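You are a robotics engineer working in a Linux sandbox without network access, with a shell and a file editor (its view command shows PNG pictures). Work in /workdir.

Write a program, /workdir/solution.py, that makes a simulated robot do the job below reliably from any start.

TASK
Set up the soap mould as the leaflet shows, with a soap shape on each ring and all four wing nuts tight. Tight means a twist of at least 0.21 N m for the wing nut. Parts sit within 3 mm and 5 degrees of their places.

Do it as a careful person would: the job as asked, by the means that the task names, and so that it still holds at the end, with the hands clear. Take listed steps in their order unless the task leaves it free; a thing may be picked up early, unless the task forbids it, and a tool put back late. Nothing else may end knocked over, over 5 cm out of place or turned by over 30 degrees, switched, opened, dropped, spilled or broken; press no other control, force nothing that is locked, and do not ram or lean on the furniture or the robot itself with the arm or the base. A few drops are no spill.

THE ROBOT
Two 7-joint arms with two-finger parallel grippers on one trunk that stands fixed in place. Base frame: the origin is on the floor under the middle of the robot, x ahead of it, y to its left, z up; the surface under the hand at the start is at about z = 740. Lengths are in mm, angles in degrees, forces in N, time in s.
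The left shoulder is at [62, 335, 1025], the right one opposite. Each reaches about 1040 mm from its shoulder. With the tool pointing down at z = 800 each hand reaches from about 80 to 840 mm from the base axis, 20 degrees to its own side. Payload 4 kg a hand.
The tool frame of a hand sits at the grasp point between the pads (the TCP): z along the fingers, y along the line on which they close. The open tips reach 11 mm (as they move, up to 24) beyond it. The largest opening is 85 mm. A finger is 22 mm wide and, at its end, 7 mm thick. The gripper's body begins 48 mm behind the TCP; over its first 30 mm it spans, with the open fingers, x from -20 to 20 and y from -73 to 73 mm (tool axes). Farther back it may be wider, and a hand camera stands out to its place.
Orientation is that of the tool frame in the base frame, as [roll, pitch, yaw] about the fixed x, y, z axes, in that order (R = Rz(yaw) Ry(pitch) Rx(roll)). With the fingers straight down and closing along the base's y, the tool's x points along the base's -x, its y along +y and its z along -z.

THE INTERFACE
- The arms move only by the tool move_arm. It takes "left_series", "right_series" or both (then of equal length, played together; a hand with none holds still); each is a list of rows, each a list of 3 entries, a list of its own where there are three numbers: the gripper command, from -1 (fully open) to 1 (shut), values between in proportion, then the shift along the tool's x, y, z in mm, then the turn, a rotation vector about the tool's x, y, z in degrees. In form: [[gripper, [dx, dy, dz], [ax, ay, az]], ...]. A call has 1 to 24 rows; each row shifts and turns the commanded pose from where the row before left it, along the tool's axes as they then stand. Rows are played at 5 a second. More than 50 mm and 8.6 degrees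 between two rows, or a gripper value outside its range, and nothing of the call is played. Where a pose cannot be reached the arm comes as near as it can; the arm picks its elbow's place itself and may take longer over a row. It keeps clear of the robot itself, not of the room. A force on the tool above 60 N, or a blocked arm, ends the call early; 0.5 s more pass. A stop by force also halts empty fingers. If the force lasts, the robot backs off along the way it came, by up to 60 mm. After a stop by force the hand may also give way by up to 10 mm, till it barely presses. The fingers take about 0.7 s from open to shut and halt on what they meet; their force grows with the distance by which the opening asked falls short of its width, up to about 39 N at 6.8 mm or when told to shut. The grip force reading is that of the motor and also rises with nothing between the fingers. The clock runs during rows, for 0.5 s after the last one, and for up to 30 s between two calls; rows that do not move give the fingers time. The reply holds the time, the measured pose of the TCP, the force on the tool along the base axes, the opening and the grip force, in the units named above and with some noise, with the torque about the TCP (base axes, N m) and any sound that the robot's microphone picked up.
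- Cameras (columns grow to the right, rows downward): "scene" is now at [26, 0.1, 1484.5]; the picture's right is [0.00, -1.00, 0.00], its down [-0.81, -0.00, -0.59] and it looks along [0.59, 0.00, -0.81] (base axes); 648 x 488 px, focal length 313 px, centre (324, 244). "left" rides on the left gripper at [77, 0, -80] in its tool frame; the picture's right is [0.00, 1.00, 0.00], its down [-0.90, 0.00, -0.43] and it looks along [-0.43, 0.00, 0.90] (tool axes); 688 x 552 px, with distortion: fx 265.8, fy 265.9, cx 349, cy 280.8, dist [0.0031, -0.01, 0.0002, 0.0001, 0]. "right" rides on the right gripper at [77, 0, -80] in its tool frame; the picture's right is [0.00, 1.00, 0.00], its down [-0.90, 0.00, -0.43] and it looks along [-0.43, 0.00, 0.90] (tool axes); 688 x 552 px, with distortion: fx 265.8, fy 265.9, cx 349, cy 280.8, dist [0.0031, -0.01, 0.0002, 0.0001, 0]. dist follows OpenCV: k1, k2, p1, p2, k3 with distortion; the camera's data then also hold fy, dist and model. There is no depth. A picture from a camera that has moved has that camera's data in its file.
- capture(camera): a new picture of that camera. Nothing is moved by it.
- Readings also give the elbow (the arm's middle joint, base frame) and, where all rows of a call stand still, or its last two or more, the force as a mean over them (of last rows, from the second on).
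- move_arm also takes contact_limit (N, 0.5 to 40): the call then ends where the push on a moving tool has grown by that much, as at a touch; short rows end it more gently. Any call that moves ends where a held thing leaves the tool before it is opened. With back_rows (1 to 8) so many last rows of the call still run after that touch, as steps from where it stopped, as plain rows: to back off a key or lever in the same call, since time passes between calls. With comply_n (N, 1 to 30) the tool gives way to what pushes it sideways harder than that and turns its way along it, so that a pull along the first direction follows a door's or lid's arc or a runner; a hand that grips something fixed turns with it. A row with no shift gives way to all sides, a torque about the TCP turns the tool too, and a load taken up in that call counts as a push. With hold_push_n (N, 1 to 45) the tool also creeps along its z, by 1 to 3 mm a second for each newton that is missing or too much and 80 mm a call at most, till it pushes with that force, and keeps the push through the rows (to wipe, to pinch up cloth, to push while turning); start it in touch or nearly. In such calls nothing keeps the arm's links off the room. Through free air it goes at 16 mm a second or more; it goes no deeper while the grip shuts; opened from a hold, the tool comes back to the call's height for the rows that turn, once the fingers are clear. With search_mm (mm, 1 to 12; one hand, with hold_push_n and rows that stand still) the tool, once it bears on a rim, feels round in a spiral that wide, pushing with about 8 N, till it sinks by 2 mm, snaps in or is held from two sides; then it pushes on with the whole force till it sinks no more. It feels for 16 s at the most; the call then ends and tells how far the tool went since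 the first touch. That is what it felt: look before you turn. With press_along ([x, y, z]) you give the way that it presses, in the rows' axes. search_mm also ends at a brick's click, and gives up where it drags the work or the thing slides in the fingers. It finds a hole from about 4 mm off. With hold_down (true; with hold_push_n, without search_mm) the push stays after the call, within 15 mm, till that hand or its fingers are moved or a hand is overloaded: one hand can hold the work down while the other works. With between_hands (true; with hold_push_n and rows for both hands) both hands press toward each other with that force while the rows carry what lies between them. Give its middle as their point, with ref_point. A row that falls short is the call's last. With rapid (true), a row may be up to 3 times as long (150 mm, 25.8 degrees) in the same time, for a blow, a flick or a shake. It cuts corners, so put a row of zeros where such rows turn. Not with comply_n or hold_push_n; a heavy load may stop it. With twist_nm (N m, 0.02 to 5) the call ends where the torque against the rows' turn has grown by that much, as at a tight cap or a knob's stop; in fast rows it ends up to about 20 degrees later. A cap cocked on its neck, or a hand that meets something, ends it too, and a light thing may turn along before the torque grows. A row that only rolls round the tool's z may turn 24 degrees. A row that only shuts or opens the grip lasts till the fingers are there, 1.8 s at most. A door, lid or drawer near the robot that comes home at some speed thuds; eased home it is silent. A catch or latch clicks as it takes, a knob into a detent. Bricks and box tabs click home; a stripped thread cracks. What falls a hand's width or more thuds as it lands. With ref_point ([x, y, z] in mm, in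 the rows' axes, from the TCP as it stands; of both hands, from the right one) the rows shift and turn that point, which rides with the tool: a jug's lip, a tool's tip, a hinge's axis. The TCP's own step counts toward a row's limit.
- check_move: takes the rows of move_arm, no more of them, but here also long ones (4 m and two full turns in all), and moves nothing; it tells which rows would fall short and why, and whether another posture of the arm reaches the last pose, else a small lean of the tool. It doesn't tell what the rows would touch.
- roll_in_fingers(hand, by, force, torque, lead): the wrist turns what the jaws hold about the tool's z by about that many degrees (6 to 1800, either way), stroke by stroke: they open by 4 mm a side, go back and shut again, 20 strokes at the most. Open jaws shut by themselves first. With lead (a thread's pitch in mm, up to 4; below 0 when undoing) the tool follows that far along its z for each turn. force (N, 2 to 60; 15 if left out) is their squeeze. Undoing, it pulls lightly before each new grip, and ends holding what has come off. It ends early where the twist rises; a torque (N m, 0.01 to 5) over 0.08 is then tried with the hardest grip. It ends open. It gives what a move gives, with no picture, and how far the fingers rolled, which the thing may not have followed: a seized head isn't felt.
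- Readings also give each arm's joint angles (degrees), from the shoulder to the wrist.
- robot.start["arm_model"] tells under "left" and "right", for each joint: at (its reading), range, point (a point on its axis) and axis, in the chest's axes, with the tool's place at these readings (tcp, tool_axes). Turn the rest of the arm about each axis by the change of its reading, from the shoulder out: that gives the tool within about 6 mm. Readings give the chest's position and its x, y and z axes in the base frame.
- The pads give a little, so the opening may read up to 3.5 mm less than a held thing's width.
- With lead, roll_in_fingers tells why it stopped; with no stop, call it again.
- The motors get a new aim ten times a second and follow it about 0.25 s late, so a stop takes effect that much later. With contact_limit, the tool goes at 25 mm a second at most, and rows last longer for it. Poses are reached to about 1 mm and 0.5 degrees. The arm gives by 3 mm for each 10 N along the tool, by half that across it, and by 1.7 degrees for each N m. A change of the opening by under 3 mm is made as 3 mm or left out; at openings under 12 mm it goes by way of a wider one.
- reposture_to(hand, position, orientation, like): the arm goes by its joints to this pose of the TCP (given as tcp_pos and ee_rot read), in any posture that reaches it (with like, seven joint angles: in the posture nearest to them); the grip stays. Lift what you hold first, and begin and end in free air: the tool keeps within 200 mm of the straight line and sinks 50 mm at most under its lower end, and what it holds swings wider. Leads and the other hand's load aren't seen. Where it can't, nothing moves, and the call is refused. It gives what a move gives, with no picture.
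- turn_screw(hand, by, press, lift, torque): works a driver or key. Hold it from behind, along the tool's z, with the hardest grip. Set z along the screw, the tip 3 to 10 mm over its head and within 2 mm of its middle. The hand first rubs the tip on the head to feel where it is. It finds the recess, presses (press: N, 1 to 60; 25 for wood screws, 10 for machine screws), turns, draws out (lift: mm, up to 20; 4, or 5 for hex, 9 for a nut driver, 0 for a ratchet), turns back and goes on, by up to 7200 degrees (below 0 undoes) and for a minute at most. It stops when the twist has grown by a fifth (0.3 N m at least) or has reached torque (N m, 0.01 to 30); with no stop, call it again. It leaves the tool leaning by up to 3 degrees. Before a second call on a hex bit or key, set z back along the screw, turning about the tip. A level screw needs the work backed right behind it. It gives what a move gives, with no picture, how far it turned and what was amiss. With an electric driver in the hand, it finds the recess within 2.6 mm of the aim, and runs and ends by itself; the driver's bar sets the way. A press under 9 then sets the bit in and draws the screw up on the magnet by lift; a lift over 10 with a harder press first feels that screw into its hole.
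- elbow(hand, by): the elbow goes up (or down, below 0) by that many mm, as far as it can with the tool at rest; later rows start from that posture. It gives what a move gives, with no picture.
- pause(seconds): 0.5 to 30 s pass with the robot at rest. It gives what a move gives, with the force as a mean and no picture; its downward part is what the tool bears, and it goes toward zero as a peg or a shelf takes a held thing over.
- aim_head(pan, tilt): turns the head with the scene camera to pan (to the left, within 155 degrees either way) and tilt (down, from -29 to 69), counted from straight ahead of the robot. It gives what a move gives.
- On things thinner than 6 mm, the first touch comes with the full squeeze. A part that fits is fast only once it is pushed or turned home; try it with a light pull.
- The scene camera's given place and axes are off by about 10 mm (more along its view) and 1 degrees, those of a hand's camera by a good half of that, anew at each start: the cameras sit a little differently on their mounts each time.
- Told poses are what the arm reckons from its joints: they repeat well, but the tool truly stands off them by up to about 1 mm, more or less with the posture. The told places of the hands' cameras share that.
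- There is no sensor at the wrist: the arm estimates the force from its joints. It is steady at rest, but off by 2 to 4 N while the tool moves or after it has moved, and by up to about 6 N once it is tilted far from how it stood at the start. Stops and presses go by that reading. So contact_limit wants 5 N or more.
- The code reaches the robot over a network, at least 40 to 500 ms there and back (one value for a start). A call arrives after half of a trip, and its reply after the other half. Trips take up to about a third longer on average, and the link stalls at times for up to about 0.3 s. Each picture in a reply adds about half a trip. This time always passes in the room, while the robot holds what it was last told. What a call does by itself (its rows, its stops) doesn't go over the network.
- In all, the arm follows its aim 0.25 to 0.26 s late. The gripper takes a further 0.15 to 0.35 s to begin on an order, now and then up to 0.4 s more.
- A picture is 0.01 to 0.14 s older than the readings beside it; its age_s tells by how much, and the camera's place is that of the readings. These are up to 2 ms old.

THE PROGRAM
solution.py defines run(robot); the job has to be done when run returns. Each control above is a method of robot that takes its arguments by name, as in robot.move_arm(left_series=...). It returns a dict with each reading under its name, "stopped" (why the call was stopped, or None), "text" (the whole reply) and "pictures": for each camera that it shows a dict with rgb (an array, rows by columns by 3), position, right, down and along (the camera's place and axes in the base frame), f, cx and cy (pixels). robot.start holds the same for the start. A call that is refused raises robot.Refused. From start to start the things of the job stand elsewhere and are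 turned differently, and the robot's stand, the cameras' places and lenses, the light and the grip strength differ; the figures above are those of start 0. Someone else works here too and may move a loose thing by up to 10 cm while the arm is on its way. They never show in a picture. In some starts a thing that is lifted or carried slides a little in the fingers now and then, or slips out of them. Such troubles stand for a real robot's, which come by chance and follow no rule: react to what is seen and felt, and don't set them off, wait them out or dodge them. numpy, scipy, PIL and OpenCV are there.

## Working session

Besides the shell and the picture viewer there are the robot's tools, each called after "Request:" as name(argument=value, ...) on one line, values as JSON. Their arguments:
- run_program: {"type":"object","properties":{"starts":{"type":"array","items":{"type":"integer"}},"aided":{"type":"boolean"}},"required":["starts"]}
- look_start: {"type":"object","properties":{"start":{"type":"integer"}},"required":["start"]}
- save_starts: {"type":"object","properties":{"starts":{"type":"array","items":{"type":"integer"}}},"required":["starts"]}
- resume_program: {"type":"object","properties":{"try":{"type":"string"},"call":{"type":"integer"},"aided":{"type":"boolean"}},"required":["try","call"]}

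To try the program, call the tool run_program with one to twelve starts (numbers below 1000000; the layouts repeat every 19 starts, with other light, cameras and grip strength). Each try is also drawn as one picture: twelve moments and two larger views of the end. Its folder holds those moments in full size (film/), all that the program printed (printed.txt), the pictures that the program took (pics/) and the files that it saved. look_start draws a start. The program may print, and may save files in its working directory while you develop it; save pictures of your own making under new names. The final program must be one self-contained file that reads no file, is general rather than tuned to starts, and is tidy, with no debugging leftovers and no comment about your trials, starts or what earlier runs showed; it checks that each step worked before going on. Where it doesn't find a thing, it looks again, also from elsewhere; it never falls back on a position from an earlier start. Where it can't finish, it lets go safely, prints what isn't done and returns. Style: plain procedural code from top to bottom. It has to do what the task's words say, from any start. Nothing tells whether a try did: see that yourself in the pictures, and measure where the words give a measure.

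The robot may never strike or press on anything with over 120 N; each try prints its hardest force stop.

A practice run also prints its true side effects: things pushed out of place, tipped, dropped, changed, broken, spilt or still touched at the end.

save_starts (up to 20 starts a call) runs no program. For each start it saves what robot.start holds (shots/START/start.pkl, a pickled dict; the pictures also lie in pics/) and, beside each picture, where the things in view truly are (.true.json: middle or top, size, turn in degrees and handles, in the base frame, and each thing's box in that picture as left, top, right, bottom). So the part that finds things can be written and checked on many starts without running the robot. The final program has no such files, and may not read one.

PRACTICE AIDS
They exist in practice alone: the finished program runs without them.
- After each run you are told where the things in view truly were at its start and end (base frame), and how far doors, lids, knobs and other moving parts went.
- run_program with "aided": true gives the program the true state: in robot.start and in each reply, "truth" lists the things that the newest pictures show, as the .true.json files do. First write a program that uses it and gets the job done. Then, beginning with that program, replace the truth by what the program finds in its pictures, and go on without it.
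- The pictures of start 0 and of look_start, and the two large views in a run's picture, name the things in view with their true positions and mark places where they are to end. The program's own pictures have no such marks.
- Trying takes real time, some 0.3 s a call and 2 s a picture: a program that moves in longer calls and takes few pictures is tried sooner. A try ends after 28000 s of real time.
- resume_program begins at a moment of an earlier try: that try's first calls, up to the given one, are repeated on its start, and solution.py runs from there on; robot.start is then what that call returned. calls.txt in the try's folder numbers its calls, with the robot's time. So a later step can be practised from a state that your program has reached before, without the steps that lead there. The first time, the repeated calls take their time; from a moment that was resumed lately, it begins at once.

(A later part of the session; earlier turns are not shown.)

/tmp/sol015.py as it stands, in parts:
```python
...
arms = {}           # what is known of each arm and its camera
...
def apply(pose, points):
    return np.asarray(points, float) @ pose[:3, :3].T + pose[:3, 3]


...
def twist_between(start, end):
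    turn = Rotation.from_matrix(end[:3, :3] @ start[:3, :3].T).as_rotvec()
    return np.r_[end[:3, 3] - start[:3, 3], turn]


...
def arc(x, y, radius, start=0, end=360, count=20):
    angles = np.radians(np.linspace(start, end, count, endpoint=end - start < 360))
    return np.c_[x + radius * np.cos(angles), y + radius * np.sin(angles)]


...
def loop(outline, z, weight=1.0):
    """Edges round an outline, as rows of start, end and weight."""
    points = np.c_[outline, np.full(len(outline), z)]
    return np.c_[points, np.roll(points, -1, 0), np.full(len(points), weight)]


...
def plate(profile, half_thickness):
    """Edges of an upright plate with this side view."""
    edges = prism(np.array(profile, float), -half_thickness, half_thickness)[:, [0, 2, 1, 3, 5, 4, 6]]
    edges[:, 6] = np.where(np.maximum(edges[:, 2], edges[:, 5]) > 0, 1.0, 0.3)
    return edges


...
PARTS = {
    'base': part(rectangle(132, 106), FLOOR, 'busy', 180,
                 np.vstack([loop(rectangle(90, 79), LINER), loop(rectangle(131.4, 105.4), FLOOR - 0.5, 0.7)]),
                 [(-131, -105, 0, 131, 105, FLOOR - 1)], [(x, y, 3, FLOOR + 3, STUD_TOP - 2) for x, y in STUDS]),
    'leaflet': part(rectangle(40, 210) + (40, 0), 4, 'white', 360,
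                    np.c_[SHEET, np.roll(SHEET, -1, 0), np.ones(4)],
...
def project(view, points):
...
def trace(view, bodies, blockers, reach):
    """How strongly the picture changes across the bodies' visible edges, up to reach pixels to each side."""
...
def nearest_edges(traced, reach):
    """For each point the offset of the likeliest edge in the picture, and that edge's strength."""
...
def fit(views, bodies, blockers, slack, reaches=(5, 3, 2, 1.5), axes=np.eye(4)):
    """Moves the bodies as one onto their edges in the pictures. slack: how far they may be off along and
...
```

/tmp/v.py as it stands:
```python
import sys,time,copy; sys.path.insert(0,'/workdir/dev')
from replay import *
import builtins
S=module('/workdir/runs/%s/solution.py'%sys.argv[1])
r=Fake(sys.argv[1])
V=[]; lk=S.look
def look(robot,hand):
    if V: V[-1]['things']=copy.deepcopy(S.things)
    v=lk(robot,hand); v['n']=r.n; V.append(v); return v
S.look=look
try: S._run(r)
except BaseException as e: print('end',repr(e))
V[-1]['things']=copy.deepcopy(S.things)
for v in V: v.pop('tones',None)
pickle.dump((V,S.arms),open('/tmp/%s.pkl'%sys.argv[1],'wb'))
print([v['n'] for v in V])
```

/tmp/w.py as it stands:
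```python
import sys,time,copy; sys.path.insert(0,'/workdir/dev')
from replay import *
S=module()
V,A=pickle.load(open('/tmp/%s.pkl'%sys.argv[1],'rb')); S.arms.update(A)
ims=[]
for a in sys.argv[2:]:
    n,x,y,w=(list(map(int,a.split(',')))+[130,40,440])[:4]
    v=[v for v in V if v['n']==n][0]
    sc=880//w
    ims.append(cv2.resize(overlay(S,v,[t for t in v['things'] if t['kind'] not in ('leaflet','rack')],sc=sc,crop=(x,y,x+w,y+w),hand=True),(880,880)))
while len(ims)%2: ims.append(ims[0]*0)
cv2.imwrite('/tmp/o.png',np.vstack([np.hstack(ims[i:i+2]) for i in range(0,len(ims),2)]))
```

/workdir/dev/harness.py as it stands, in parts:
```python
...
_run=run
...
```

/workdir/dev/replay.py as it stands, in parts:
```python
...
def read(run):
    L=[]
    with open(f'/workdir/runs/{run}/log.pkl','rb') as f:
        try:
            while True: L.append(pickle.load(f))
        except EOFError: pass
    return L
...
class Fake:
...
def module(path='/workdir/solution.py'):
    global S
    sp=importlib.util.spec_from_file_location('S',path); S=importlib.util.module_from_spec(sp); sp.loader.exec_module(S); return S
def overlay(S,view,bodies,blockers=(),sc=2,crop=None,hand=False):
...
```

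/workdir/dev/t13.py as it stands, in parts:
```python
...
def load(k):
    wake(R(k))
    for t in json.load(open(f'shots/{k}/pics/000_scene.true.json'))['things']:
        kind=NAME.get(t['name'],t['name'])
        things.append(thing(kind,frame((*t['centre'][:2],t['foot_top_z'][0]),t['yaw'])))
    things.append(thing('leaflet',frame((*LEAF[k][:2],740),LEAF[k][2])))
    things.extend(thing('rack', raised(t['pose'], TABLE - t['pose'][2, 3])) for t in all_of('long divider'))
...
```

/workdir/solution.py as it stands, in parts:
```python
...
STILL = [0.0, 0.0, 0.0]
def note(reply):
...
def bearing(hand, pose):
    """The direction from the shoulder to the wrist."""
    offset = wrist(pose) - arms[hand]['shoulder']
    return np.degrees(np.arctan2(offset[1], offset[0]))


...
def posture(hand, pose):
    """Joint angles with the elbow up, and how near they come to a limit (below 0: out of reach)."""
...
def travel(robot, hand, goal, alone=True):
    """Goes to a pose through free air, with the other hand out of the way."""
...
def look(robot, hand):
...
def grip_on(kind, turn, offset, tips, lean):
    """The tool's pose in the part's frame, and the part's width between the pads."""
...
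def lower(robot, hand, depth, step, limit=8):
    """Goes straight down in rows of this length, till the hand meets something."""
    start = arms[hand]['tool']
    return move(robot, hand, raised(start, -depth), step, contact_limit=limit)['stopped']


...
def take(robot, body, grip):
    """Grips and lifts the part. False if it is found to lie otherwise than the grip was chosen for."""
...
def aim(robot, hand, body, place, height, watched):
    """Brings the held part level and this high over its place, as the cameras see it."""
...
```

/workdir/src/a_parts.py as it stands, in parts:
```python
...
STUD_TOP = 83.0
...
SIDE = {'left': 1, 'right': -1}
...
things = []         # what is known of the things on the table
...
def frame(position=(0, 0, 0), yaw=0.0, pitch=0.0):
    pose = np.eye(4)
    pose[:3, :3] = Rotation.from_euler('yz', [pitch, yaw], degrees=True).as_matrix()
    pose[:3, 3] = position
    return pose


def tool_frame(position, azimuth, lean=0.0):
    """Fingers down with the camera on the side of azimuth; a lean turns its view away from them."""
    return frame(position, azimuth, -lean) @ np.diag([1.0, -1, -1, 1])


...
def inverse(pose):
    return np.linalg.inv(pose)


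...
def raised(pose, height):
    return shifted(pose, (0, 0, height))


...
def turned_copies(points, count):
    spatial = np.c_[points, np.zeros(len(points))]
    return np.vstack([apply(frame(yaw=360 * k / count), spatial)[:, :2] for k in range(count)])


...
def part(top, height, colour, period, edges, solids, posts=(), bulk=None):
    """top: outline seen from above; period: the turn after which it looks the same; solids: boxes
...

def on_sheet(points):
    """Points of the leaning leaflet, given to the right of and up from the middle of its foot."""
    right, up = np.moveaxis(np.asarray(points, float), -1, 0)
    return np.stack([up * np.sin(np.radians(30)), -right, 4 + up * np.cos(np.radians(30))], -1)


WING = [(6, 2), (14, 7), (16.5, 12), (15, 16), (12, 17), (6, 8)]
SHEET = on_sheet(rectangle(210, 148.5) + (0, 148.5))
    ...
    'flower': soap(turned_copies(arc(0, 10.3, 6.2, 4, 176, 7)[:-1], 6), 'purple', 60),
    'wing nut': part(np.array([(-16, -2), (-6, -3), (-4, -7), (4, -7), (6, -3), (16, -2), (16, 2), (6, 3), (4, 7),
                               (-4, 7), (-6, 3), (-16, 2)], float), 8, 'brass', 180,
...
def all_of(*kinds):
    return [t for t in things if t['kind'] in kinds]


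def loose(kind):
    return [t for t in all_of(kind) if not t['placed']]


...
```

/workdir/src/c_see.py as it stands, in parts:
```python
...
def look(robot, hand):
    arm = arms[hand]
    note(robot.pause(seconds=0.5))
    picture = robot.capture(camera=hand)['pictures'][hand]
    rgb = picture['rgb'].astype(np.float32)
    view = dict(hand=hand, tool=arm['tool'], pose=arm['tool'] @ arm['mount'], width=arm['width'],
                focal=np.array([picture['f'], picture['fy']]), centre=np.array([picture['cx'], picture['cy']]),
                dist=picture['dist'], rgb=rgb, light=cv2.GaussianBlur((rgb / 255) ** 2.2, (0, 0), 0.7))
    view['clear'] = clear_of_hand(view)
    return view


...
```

View /tmp/o.png

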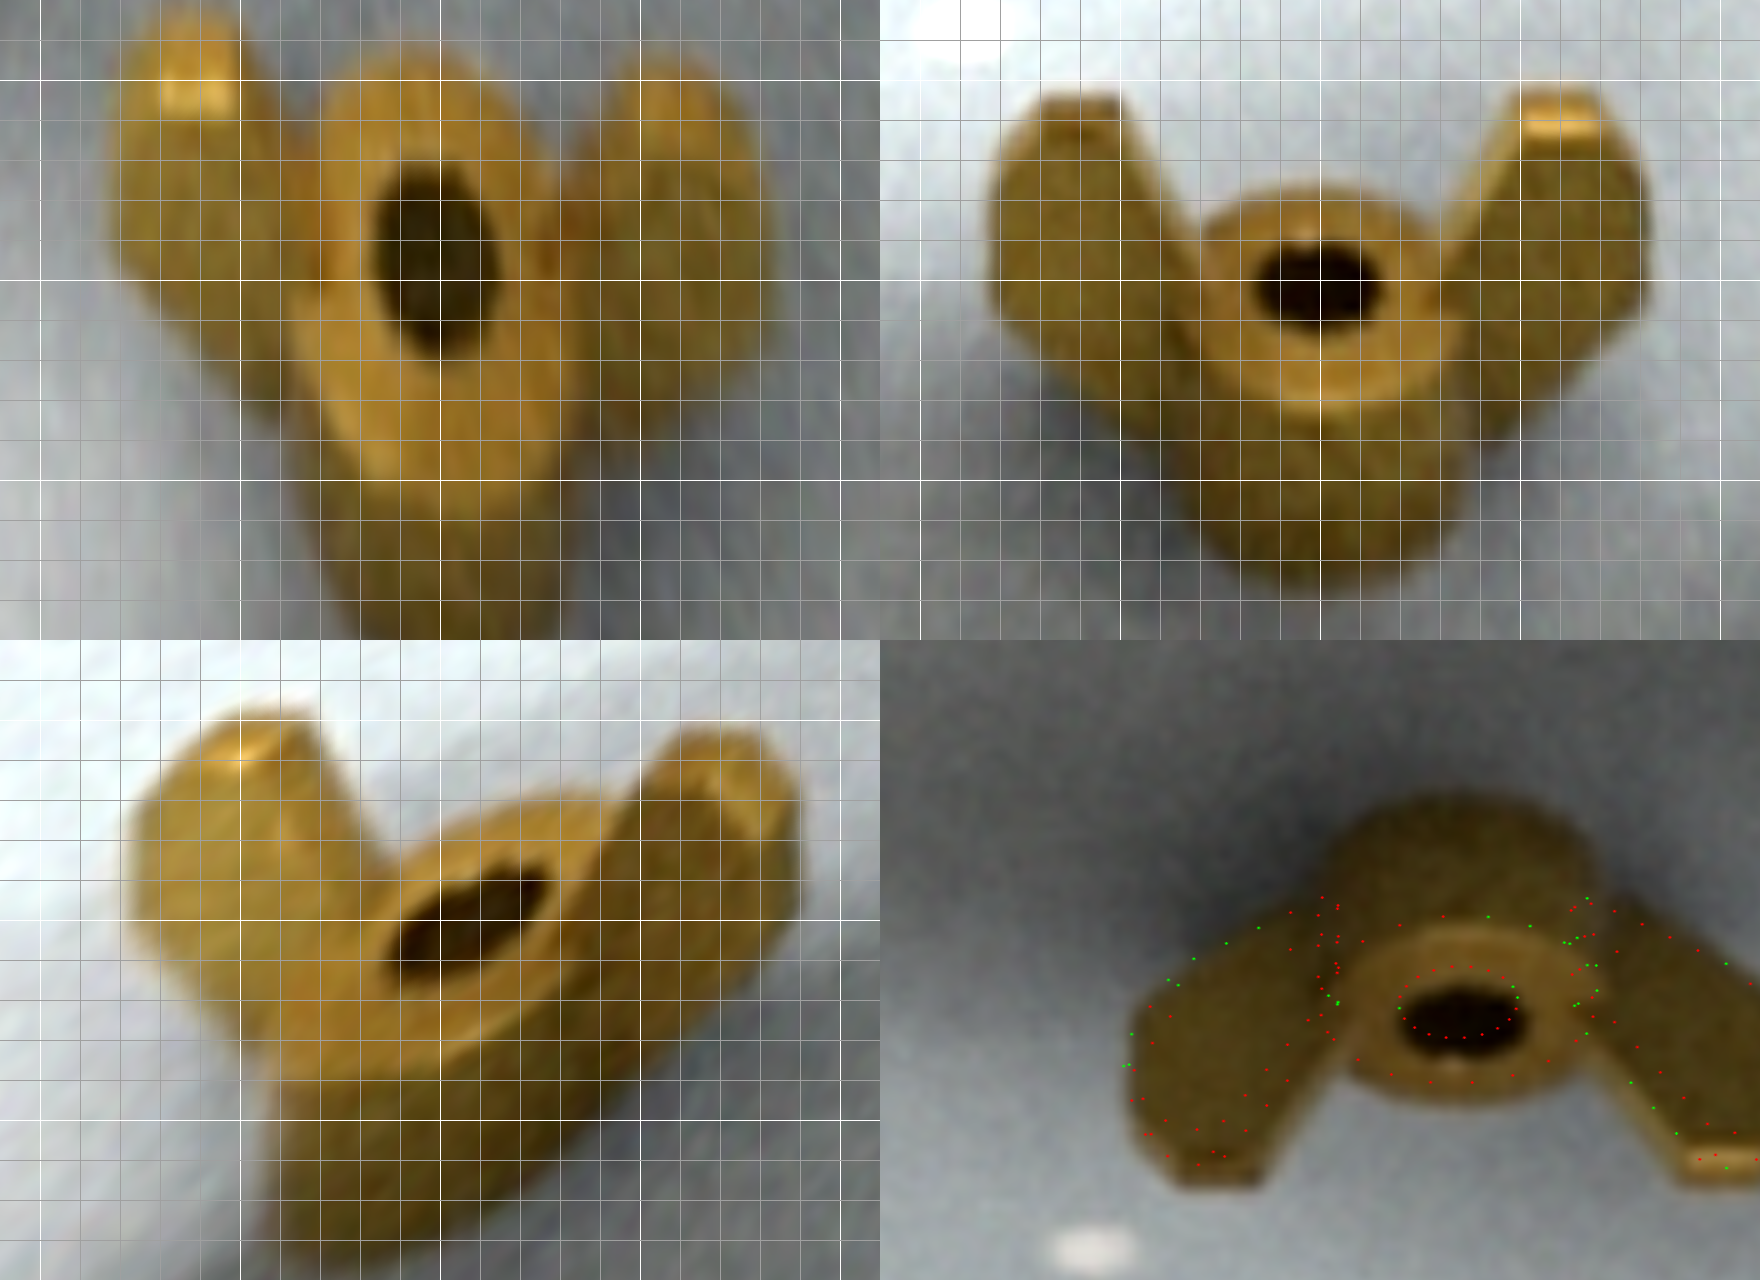

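```bash
cd /workdir; cat > /tmp/n3.py <<'E'
import sys; sys.path.insert(0,'/workdir/dev')
from replay import *
S=module('/tmp/sol015.py')
V,A=pickle.load(open('/tmp/015_start13.pkl','rb')); S.arms.update(A)
body=[t for t in V[-1]['things'] if t['kind']=='wing nut' and abs(t['pose'][1,3]-357.5)<3][0]
V=V[-5:]
names='r h b t x0 z0 x1 z1 z2 x3 z3 x4 x5 z5'.split()
p=np.array([7.2,9,3.1,1.5,7,2,16.4,9,14,14,17.5,10,6,9.])
def setp(p):
    r,h,b,t,x0,z0,x1,z1,z2,x3,z3,x4,x5,z5=p
    W=np.array([(x0,z0),(x1,z1),(x1,z2),(x3,z3),(x4,z3),(x5,z5)])
    def wing(W):
        e=S.plate(W,t); return np.delete(e,[5,11],0)
    solids=[(-r*np.cos(a),-r*np.sin(a),0,r*np.cos(a),r*np.sin(a),h) for a in np.radians([15,30,45,60,75])]
    for s in (1,-1):
        for xa,xb,za,zb in ((7,9.5,4,11),(8,12,5.5,13.2),(10,14,7.6,17.2),(14,16.1,9,14)):
            solids.append((min(s*xa,s*xb),-t,za,max(s*xa,s*xb),t,zb))
    S.PARTS['wing nut'].update(edges=np.vstack([S.loop(S.arc(0,0,r),h),S.loop(S.arc(0,0,b),h),S.loop(S.arc(0,0,r),0,0.4),wing(W),wing(W*(-1,1))]),solids=np.array(solids),posts=[(0,0,r,1,h-1)])
def score(p,bs):
    setp(p); tot=0;w=0
    for v,b in zip(V,bs):
        t=S.trace(v,[b],[],2.5); o,s=S.nearest_edges(t,2.5)
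        tot+=(t['weights']*np.minimum(2*s,1)*np.exp(-0.5*(o/0.6)**2)).sum(); w+=t['weights'].sum()
    return tot/w
bs=[dict(body) for v in V]
for it in range(5):
    setp(p)
    for v,b in zip(V,bs): S.fit([v],[b],[],(1,1,0,0,0,3))
    for i in range(len(p)):
        ds=np.linspace(-0.6,0.6,9)/(1+it/2)
        sc=[score(p+d*np.eye(len(p))[i],bs)-0.002*d*d for d in ds]
        p[i]+=ds[np.argmax(sc)]
    print(score(p,bs),dict(zip(names,p.round(2).tolist())))
print([S.twist_between(bs[0]['pose'],b['pose'])[[0,1,5]] for b in bs])
ims=[]
for v,b in zip(V,bs):
    c=S.project(v,S.apply(b['pose'],(0,0,9))).astype(int)
    ims.append(overlay(S,v,[b],sc=7,crop=(c[0]-42,c[1]-36,c[0]+42,c[1]+36)))
cv2.imwrite('/tmp/o.png',np.vstack([np.hstack(ims[:3]),np.hstack(ims[3:]+[ims[0]*0])]))
E
python3 /tmp/n3.py
```

```text
0.7122099213905326 {'r': 7.5, 'h': 9.0, 'b': 3.25, 't': 1.65, 'x0': 7.0, 'z0': 1.4, 'x1': 16.4, 'z1': 9.0, 'z2': 14.6, 'x3': 14.3, 'z3': 17.65, 'x4': 9.55, 'x5': 5.4, 'z5': 8.85}
0.7630909549992559 {'r': 7.5, 'h': 9.0, 'b': 3.35, 't': 1.75, 'x0': 7.4, 'z0': 1.4, 'x1': 16.5, 'z1': 9.2, 'z2': 15.0, 'x3': 14.3, 'z3': 17.65, 'x4': 9.75, 'x5': 5.2, 'z5': 9.05}
0.7781261596185657 {'r': 7.58, 'h': 9.0, 'b': 3.28, 't': 1.68, 'x0': 7.7, 'z0': 1.4, 'x1': 16.5, 'z1': 9.2, 'z2': 15.3, 'x3': 14.3, 'z3': 17.65, 'x4': 9.82, 'x5': 5.12, 'z5': 9.05}
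0.7820175441934621 {'r': 7.58, 'h': 9.0, 'b': 3.34, 't': 1.74, 'x0': 7.7, 'z0': 1.4, 'x1': 16.5, 'z1': 9.2, 'z2': 15.3, 'x3': 14.42, 'z3': 17.65, 'x4': 9.82, 'x5': 5.12, 'z5': 9.05}
0.7837448106678978 {'r': 7.58, 'h': 9.0, 'b': 3.34, 't': 1.74, 'x0': 7.8, 'z0': 1.55, 'x1': 16.5, 'z1': 9.2, 'z2': 15.3, 'x3': 14.37, 'z3': 17.65, 'x4': 9.82, 'x5': 5.12, 'z5': 9.05}
[array([0., 0., 0.]), array([-0.14, -0.45,  0.  ]), array([-0.07,  0.07,  0.  ]), array([-0.23, -0.26, -0.  ]), array([-0.32, -0.17,  0.02])]
```

View /tmp/o.png

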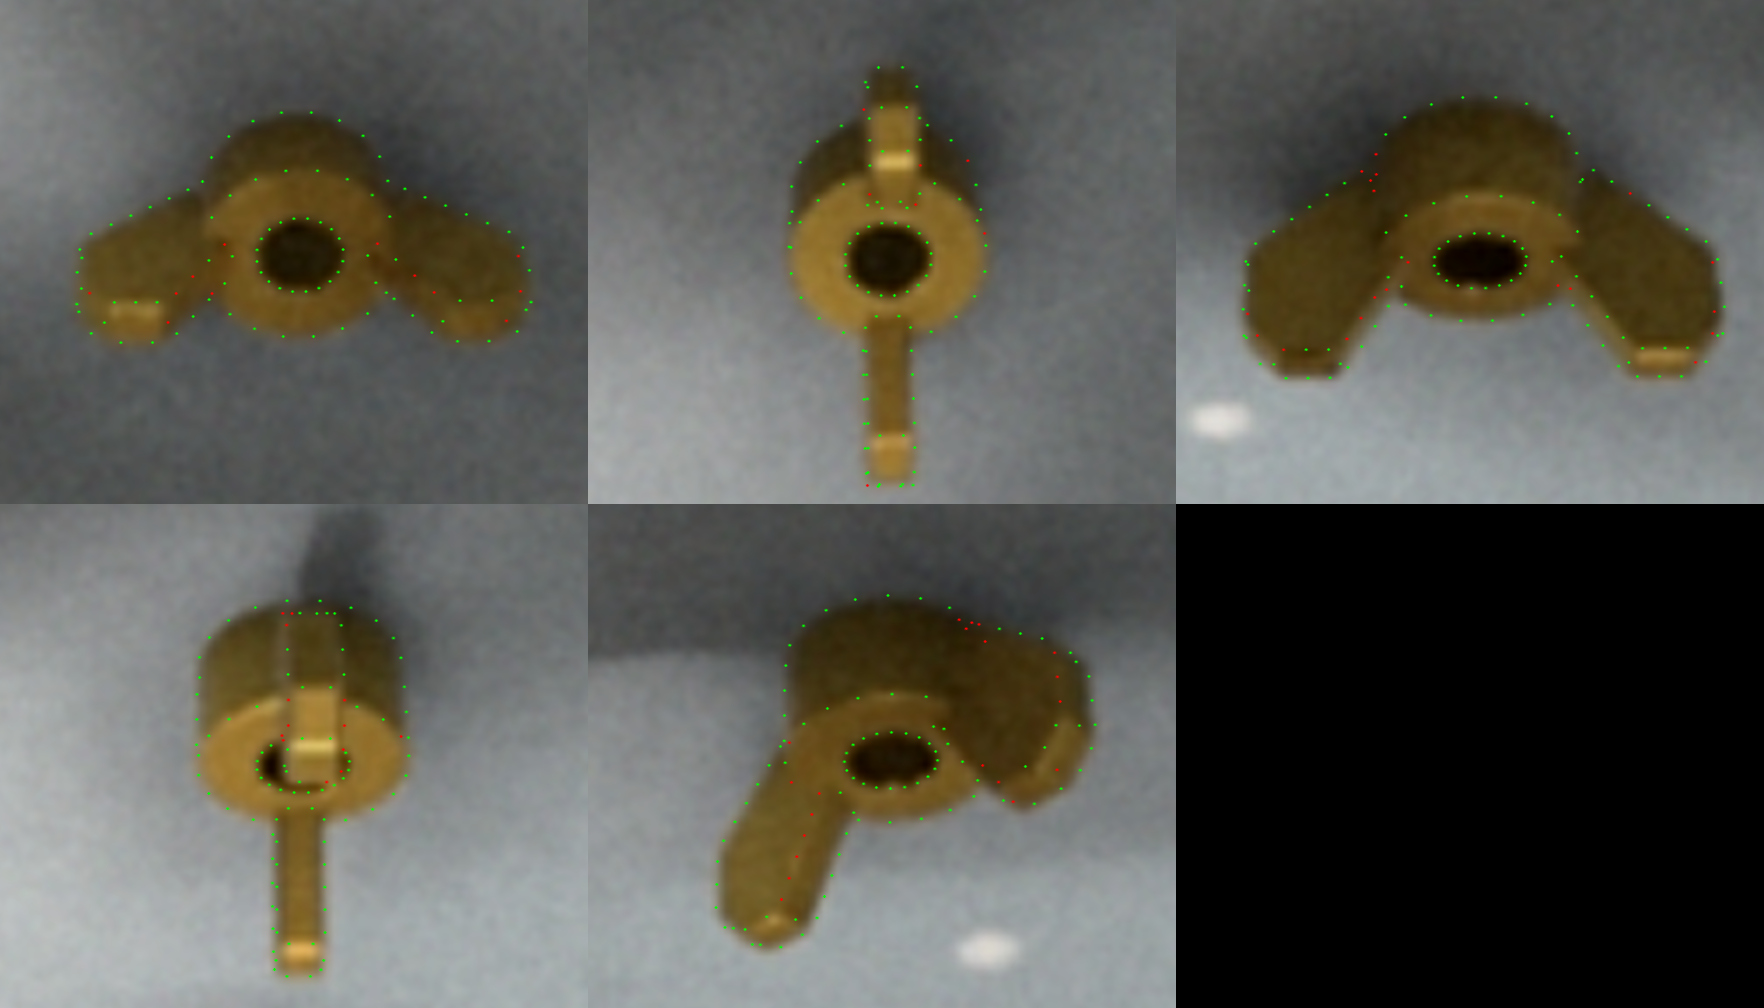

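```bash
cd /workdir; python3 - <<'E'
import re
p='src/a_parts.py'; s=open(p).read()
a=s.index("WING = ["); b=s.index("SHEET = ")
s=s[:a]+s[b:]
a=s.index("    'wing nut': part("); b=s.index("}\nSOAPS")
s=s[:a]+"    'wing nut': wing_nut(),\n"+s[b:]
s=s.replace('''def on_sheet(points):''','''def wing_nut():
    wing = np.array([(7.3, 1.3), (16.4, 9.1), (16.4, 15.1), (14.3, 17.6), (9.8, 17.6), (5.3, 9)])
    wings = [np.delete(plate(wing * (side, 1), 1.6), [5, 11], 0) for side in (1, -1)]
    edges = np.vstack([loop(arc(0, 0, 7.5), 9), loop(arc(0, 0, 3.3), 9), loop(arc(0, 0, 7.5), 0, 0.4)] + wings)
    solids = [(-x, -y, 0, x, y, 9) for x, y in arc(0, 0, 7.5, 15, 75, 5)]
    for inner, outer, low, high in ((7, 9.5, 4, 11), (8, 12, 5.5, 13.2), (10, 14, 7.6, 17.2), (14, 16.1, 9, 14)):
        solids += [(inner, -1.6, low, outer, 1.6, high), (-outer, -1.6, low, -inner, 1.6, high)]
    top = turned_copies(np.array([(16.3, 2), (6.5, 3), (4, 7), (-4, 7), (-6.5, 3), (-16.3, 2)]), 2)
    return part(top, 9, 'brass', 180, edges, solids, [(0, 0, 7.5, 1, 8)], [(-16.4, -2, 0, 16.4, 2, 17.6)])


def on_sheet(points):''')
open(p,'w').write(s)
E
cat > dev/state.py <<'E'
# state.py RUN call : replays the run's own program up to that call and saves what it knew
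import sys,copy,io,contextlib; sys.path.insert(0,'/workdir/dev')
from replay import *
run,n=sys.argv[1],int(sys.argv[2])
S=module('/workdir/runs/%s/solution.py'%run)
r=Fake(run,n)
with contextlib.redirect_stdout(io.StringIO()):
    try: S._run(r)
    except BaseException as e: print('end',repr(e),file=sys.stderr)
pickle.dump((S.arms,S.things),open('/workdir/runs/%s/state%d.pkl'%(run,n),'wb'))
print(r.n,[(t['kind'],t['placed']) for t in S.things])
E
cat >> dev/harness.py <<'E'
def load_state(robot,run,n):
    a,t=_pickle.load(open('/workdir/runs/%s/state%d.pkl'%(run,n),'rb'))
    arms.update(a); things[:]=t; note(robot.start)
E
python3 dev/state.py 014_start13 518 & python3 dev/state.py 014_start10 534; wait
cat > dev/exp2.py <<'E'

def run(robot):
    load_state(robot,'014_start13',518)
    base=all_of('base')[0]
    kind='wing nut'
    place=frame((-112,-90,STUD_TOP))
    print(apply(base['pose'],place[:3,3]))
    hand='left'
    body=min(loose(kind),key=lambda t:np.linalg.norm(t['pose'][:2,3]-(476,121)))
    hold,width=max((grip_on(kind,t,0,5,0) for t in (90,270)),key=lambda g:posture(hand,body['pose']@g[0])[1])
    grip=dict(hand=hand,hold=hold,width=width,tips=5)
    assert take(robot,body,grip)
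    spot=apply(base['pose'],place[:3,3])
    tool=tool_frame(spot,0)
    azimuth=bearing(hand,tool)+SIDE[hand]*0+90
    goal=tool_frame(spot,azimuth)@body['held']
    goal[:3,3]=spot
    place=inverse(base['pose'])@goal
    travel(robot,hand,raised(goal@inverse(body['held']),25))
    aim(robot,hand,body,place,4,False)
    home=(base['pose']@place@inverse(body['held']))[2,3]
    look(robot,hand)
    lower(robot,hand,12,1,6)
    print('z',arms[hand]['tool'][2,3]-home)
    look(robot,hand)
    note(robot.move_arm(left_series=[[1,STILL,[0,0,15]]]*12,hold_push_n=4))
    print('z',arms[hand]['tool'][2,3]-home,arms[hand]['joints'])
    look(robot,hand)
E
cat src/[a-z]_*.py dev/exp2.py dev/harness.py > solution.py; echo "VERBOSE=True" >> solution.py
```

```text
518 [('leaflet', False), ('base', False), ('long wall', True), ('long wall', True), ('clamp bar', True), ('clamp bar', True), ('end wall', True), ('end wall', True), ('long divider', True), ('cross divider', True), ('cross divider', True), ('heart', True), ('heart', True), ('flower', True), ('flower', True), ('star', True), ('star', True), ('wing nut', False), ('wing nut', False), ('wing nut', False), ('wing nut', False), ('rack', False)]
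534 [('leaflet', False), ('base', False), ('long wall', True), ('long wall', True), ('clamp bar', True), ('clamp bar', True), ('end wall', True), ('end wall', True), ('long divider', True), ('cross divider', True), ('cross divider', True), ('heart', True), ('flower', True), ('flower', True), ('star', True), ('star', True), ('wing nut', False), ('wing nut', False), ('wing nut', False), ('wing nut', False), ('rack', False), ('heart', True)]
```

Request:
resume_program(try="014_start13", call=518, aided=true)

```text
start 13: the program ran to its end; ended at 897 s after 26 calls; force stops 0; side effects: sm nut3 is still touched; picture: runs/016_start13/film.png
truly, at the start (base frame, mm): mould base middle [494.0, -76.0, 781.0], turned -170.0 degrees; long divider middle [438.0, -351.0, 768.0], turned -95.0 degrees; long wall middle [362.0, 365.0, 760.0], turned 85.0 degrees; end wall middle [472.0, -353.0, 768.0], turned -95.0 degrees; cross divider middle [375.0, -345.0, 768.0], turned -95.0 degrees; clamp bar middle [512.0, 259.0, 746.0], turned -84.0 degrees; long wall middle [452.0, 289.0, 760.0], turned 89.0 degrees; end wall middle [651.0, -322.0, 760.0], turned 89.0 degrees; cross divider middle [406.0, -348.0, 768.0], turned -95.0 degrees; clamp bar middle [575.0, 219.0, 746.0], turned -93.0 degrees; soap heart middle [745.0, -350.0, 752.0], turned -171.0 degrees; soap star middle [608.0, -476.0, 752.0], turned 101.0 degrees; soap flower middle [607.0, -268.0, 752.0], turned 30.0 degrees; soap flower middle [581.0, -368.0, 752.0], turned -19.0 degrees; soap star middle [733.0, -408.0, 752.0], turned 39.0 degrees; soap heart middle [717.0, -254.0, 752.0], turned -89.0 degrees
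truly, at the end (base frame, mm): mould base middle [494.0, -76.0, 781.0], turned -170.0 degrees; long divider middle [494.0, -77.0, 778.0], turned -170.0 degrees; long wall middle [478.0, 13.0, 778.0], turned -170.0 degrees; cross divider middle [464.0, -82.0, 778.0], turned -80.0 degrees; clamp bar middle [384.0, -96.0, 804.0], turned -80.0 degrees; long wall middle [510.0, -165.0, 778.0], turned 10.0 degrees; end wall middle [590.0, -60.0, 778.0], turned 100.0 degrees; cross divider middle [525.0, -71.0, 778.0], turned -80.0 degrees; clamp bar middle [605.0, -57.0, 804.0], turned 100.0 degrees; soap heart middle [549.0, -25.0, 770.0], turned -170.0 degrees; soap star middle [487.0, -36.0, 770.0], turned -99.0 degrees; soap flower middle [425.0, -48.0, 770.0], turned -110.0 degrees; soap flower middle [563.0, -106.0, 770.0], turned -50.0 degrees; soap star middle [503.0, -115.0, 770.0], turned 10.0 degrees; soap heart middle [441.0, -128.0, 770.0], turned 9.0 degrees; wing nut middle [646.0, 306.0, 749.0], turned -112.0 degrees
 8 move_arm left {} t 868.9 [475.4, 121.4, 780.1] [180.0, -0.2, 178.9] w 45.1 F [0.4, -0.9, 1.4] M [0.19, 0.1, 0.06]  []
  # 9 move_arm left {'contact_limit': 8} t 870.1 [476.0, 120.1, 768.1] [180.0, -0.2, 178.9] w 45.1 F [0.0, 0.3, 1.8] M [0.06, 0.12, 0.01]  []
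  # 10 move_arm left {} t 872.0 [476.0, 120.2, 768.3] [180.0, -0.1, 178.9] w 32.8 F [0.1, 0.3, 2.0] M [0.06, 0.12, -0.01]  []
      width 32.8 32.6
  # 11 move_arm left {} t 873.1 [476.2, 120.5, 788.0] [180.0, -0.1, 178.9] w 32.8 F [-0.2, 1.0, 0.7] M [0.0, 0.09, -0.05]  []
  # 12 move_arm left {} t 878.5 [420.1, -105.8, 889.8] [-179.8, -0.2, -22.6] w 32.8 F [0.8, 0.7, 1.3] M [0.04, 0.2, 0.1]  []
  # 13 move_arm left {} t 881.0 [399.8, -185.1, 875.8] [179.7, -0.3, 33.0] w 32.8 F [1.2, -0.1, 0.2] M [0.1, 0.09, 0.02]  []
  # 14 pause right {'seconds': 0.5} t 882.0 [330.1, -334.0, 1030.9] [179.9, -0.1, 89.8] w 85.1 F [0.0, 1.9, -0.3] M [-0.4, 0.27, 0.06]  []
      held 0.74 mould 0.74 slid [ 1.  -0.2 -0.9] [-0.  -0.2 -0.6] off [ -0.6  -0.6 -21.3] [ 0.2  0.2 -0.5]
             wing nut 0.74 err [-204.6 -542.7  108.2] -8.4 tilt 0.3/0
  # 16 move_arm left {'contact_limit': 10} t 884.0 [398.6, -185.8, 854.0] [-179.6, -0.3, 32.6] w 32.8 F [1.0, -0.2, 0.4] M [0.06, 0.24, 0.07]  []
  # 17 pause right {'seconds': 0.5} t 885.1 [330.1, -334.0, 1030.9] [179.9, -0.1, 89.8] w 85.1 F [-0.2, 1.6, -0.2] M [-0.36, 0.25, 0.06]  []
      held 0.79 mould 0.74 slid [-0.2  0.   0.4] [0.  0.7 0.2] off [0.2 0.1 0.1] [-0.6  0.5  0. ]
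             wing nut 0.79 err [-205.4 -543.4   87. ] -9.0 tilt 0.8/0
      line up 0 [0.21 0.06 0.08] 0.02
  # 19 pause right {'seconds': 0.5} t 886.7 [330.1, -334.0, 1030.9] [179.9, -0.1, 89.8] w 85.1 F [0.0, 1.9, -0.3] M [-0.4, 0.26, 0.05]  []
  # 21 move_arm left {'contact_limit': 6} t 889.1 [398.7, -186.1, 851.0] [-179.6, -0.3, 32.6] w 32.8 F [-0.2, 0.5, 1.6] M [0.08, 0.09, 0.09] stopped in row 9 (left hand): the force on the tool changed by as much as was asked; the commanded pose now li []
z 0.30378418414329644
  # 22 pause right {'seconds': 0.5} t 890.2 [330.1, -334.0, 1030.9] [179.9, -0.1, 89.8] w 85.1 F [0.1, 1.8, -0.3] M [-0.38, 0.28, 0.05]  []
  # 24 move_arm left {'hold_push_n': 4} t 895.6 [398.4, -186.1, 851.2] [179.8, 0.0, -147.5] w 32.8 F [2.0, 1.0, 4.9] M [0.15, 0.08, -0.04]  []
z 0.5037841841433419 [ 36.3  62.  -53.4  60.4  46.6  77.2  65.4]
  # 25 pause right {'seconds': 0.5} t 896.6 [330.0, -334.0, 1030.9] [179.9, -0.1, 89.8] w 85.1 F [0.1, 1.6, -0.1] M [-0.38, 0.23, 0.11]  []
```

```bash
cd /workdir; cat > dev/caps.py <<'E'
# caps.py RUN x y w scale [first]: montage of the run's captures
import sys; sys.path.insert(0,'/workdir/dev')
from replay import *
L=read(sys.argv[1]); x,y,w,sc=map(int,sys.argv[2:6]); sel=list(map(int,sys.argv[6:]))
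c=[]
for n,e in enumerate(L):
    if n and e[0]=='capture' and (not sel or n in sel):
        i=cv2.resize(list(e[2]['pictures'].values())[0]['rgb'][y:y+w,x:x+w,::-1],None,fx=sc,fy=sc,interpolation=cv2.INTER_CUBIC)
        cv2.putText(i,str(n),(5,20),0,0.7,(0,255,255),2); c.append(i)
c=c[-12:]
k=min(len(c),max(1,1800//(w*sc)))
while len(c)%k: c.append(c[0]*0)
cv2.imwrite('/tmp/o.png',np.vstack([np.hstack(c[i:i+k]) for i in range(0,len(c),k)]))
E
python3 dev/caps.py 016_start13 275 270 150 4
```

```text
(no output)
```

View /tmp/o.png

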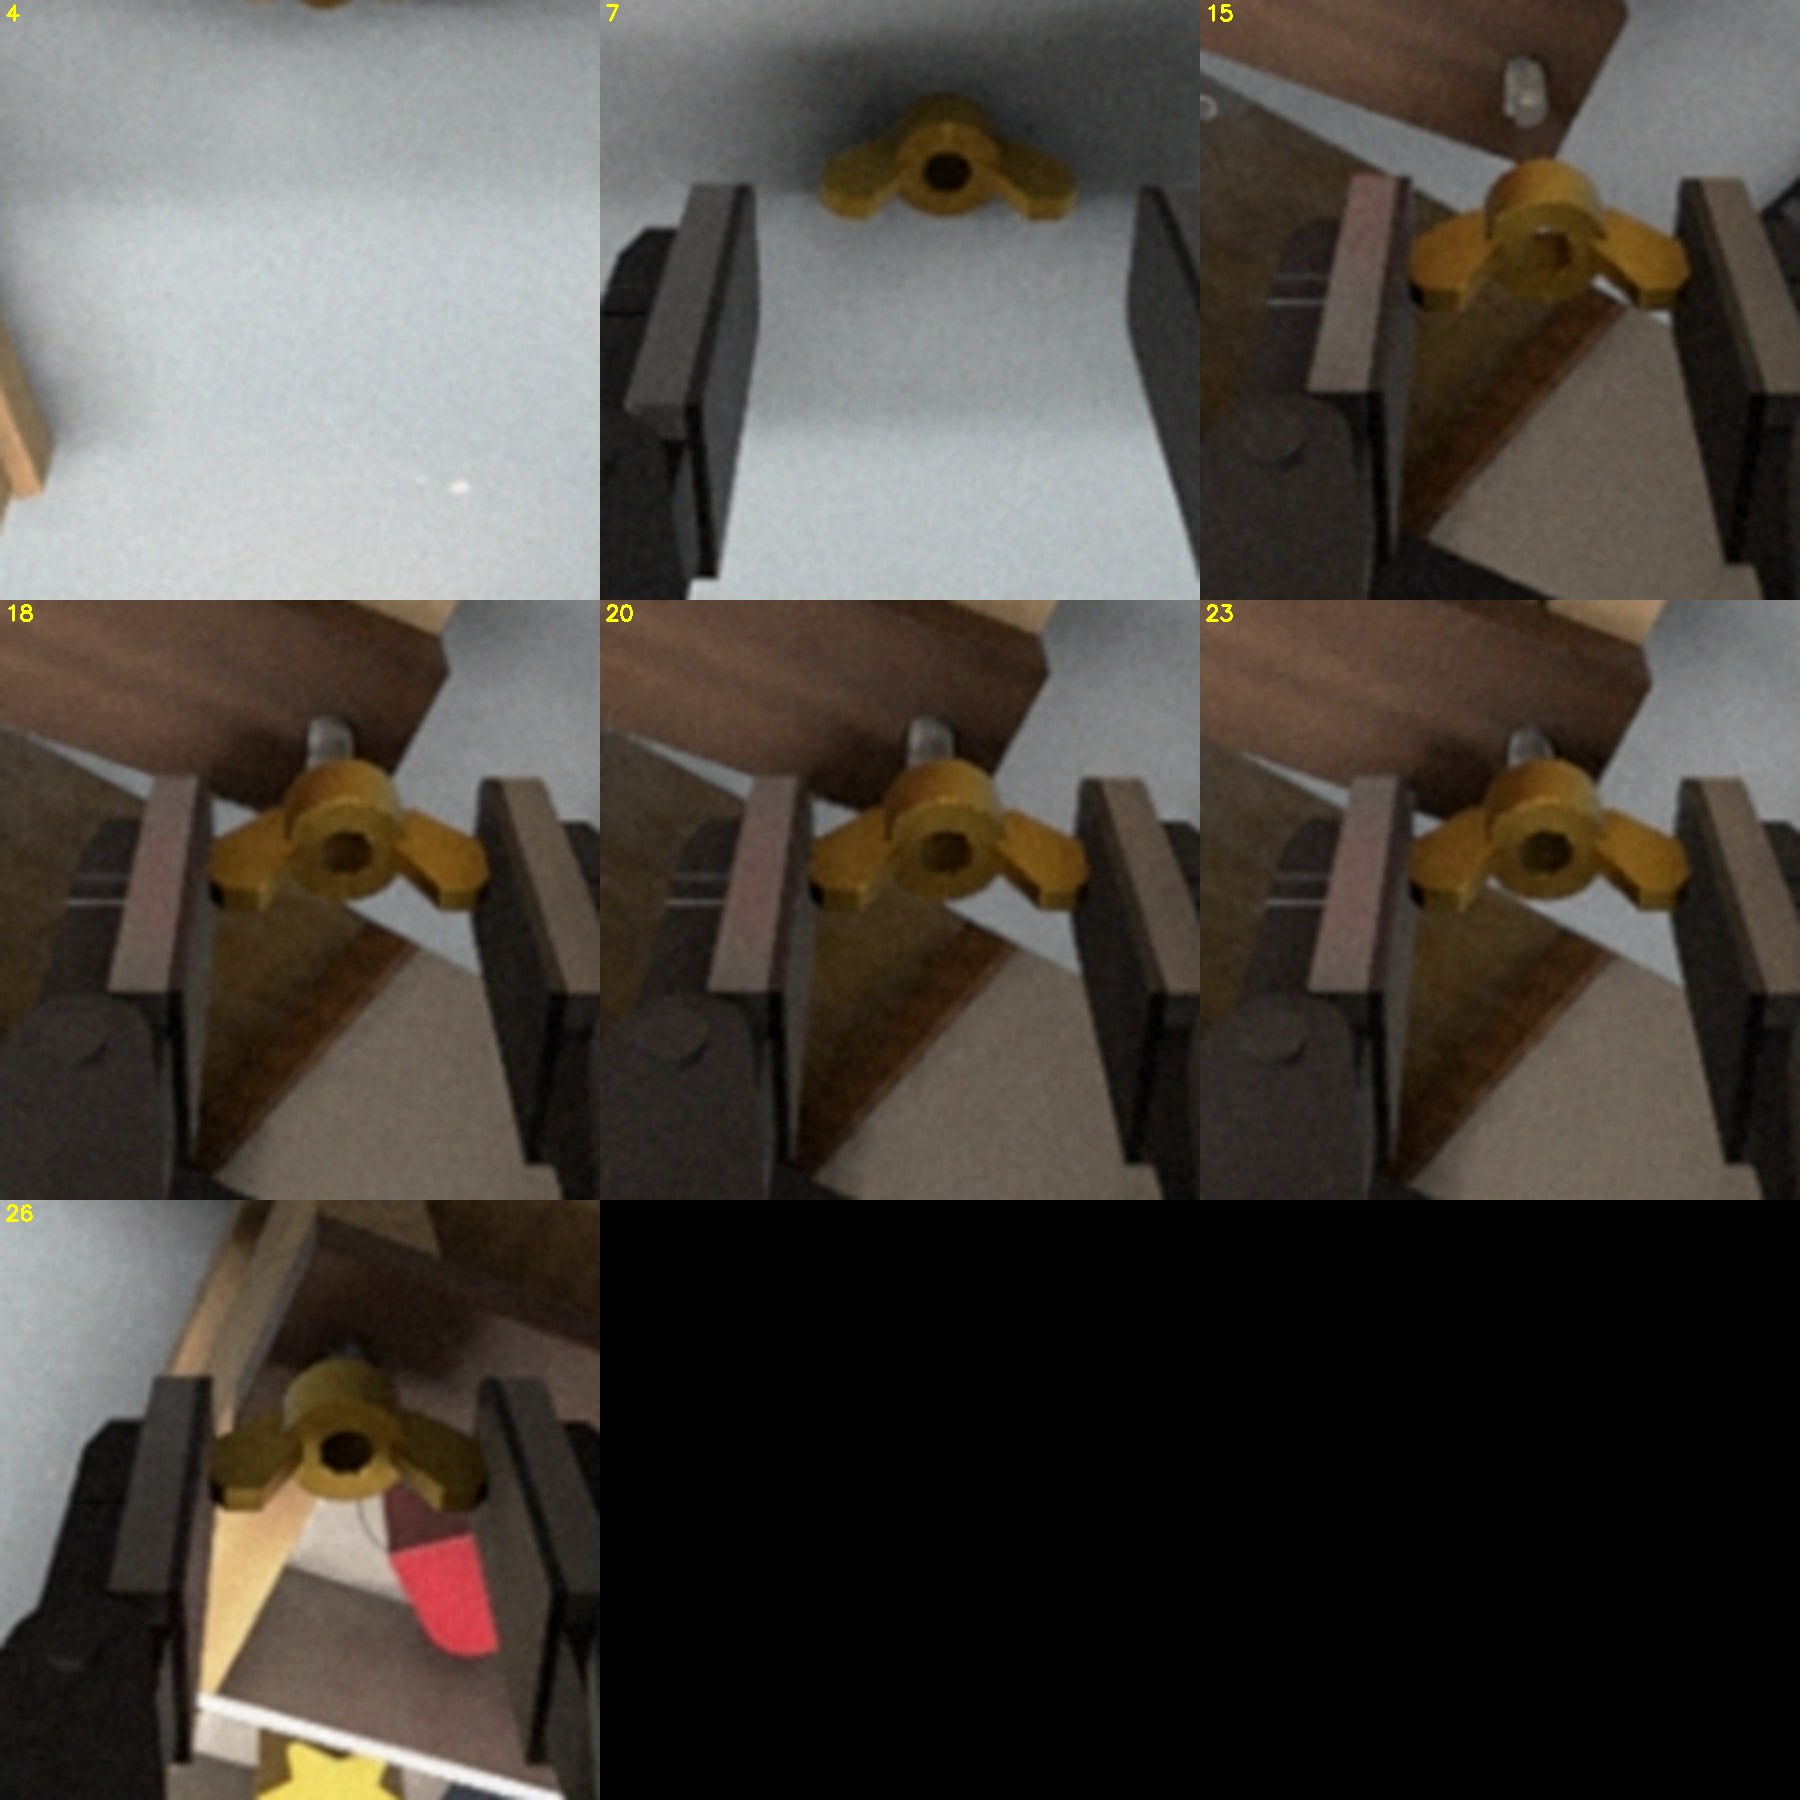

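```bash
cd /workdir; python3 /tmp/v.py 016_start13 | tail -1; sed -i 's/^ims=\[\]/ims=[]/' /tmp/w.py; python3 /tmp/w.py 016_start13 15,305,270,110 18,305,270,110 23,305,270,110 26,305,270,110; grep -n "nut" -i runs/016_start13/printed.txt | head -5
```

```text
[4, 7, 15, 18, 20, 23, 26]
5:      hover wing nut 0.88 (array([475.6, 120.6, 749. ]), np.float64(89.0))
8:      near wing nut 0.81 (array([475.6, 120.7, 749. ]), np.float64(89.0))
18:             wing nut 0.74 err [-204.6 -542.7  108.2] -8.4 tilt 0.3/0
22:             wing nut 0.79 err [-205.4 -543.4   87. ] -9.0 tilt 0.8/0
```

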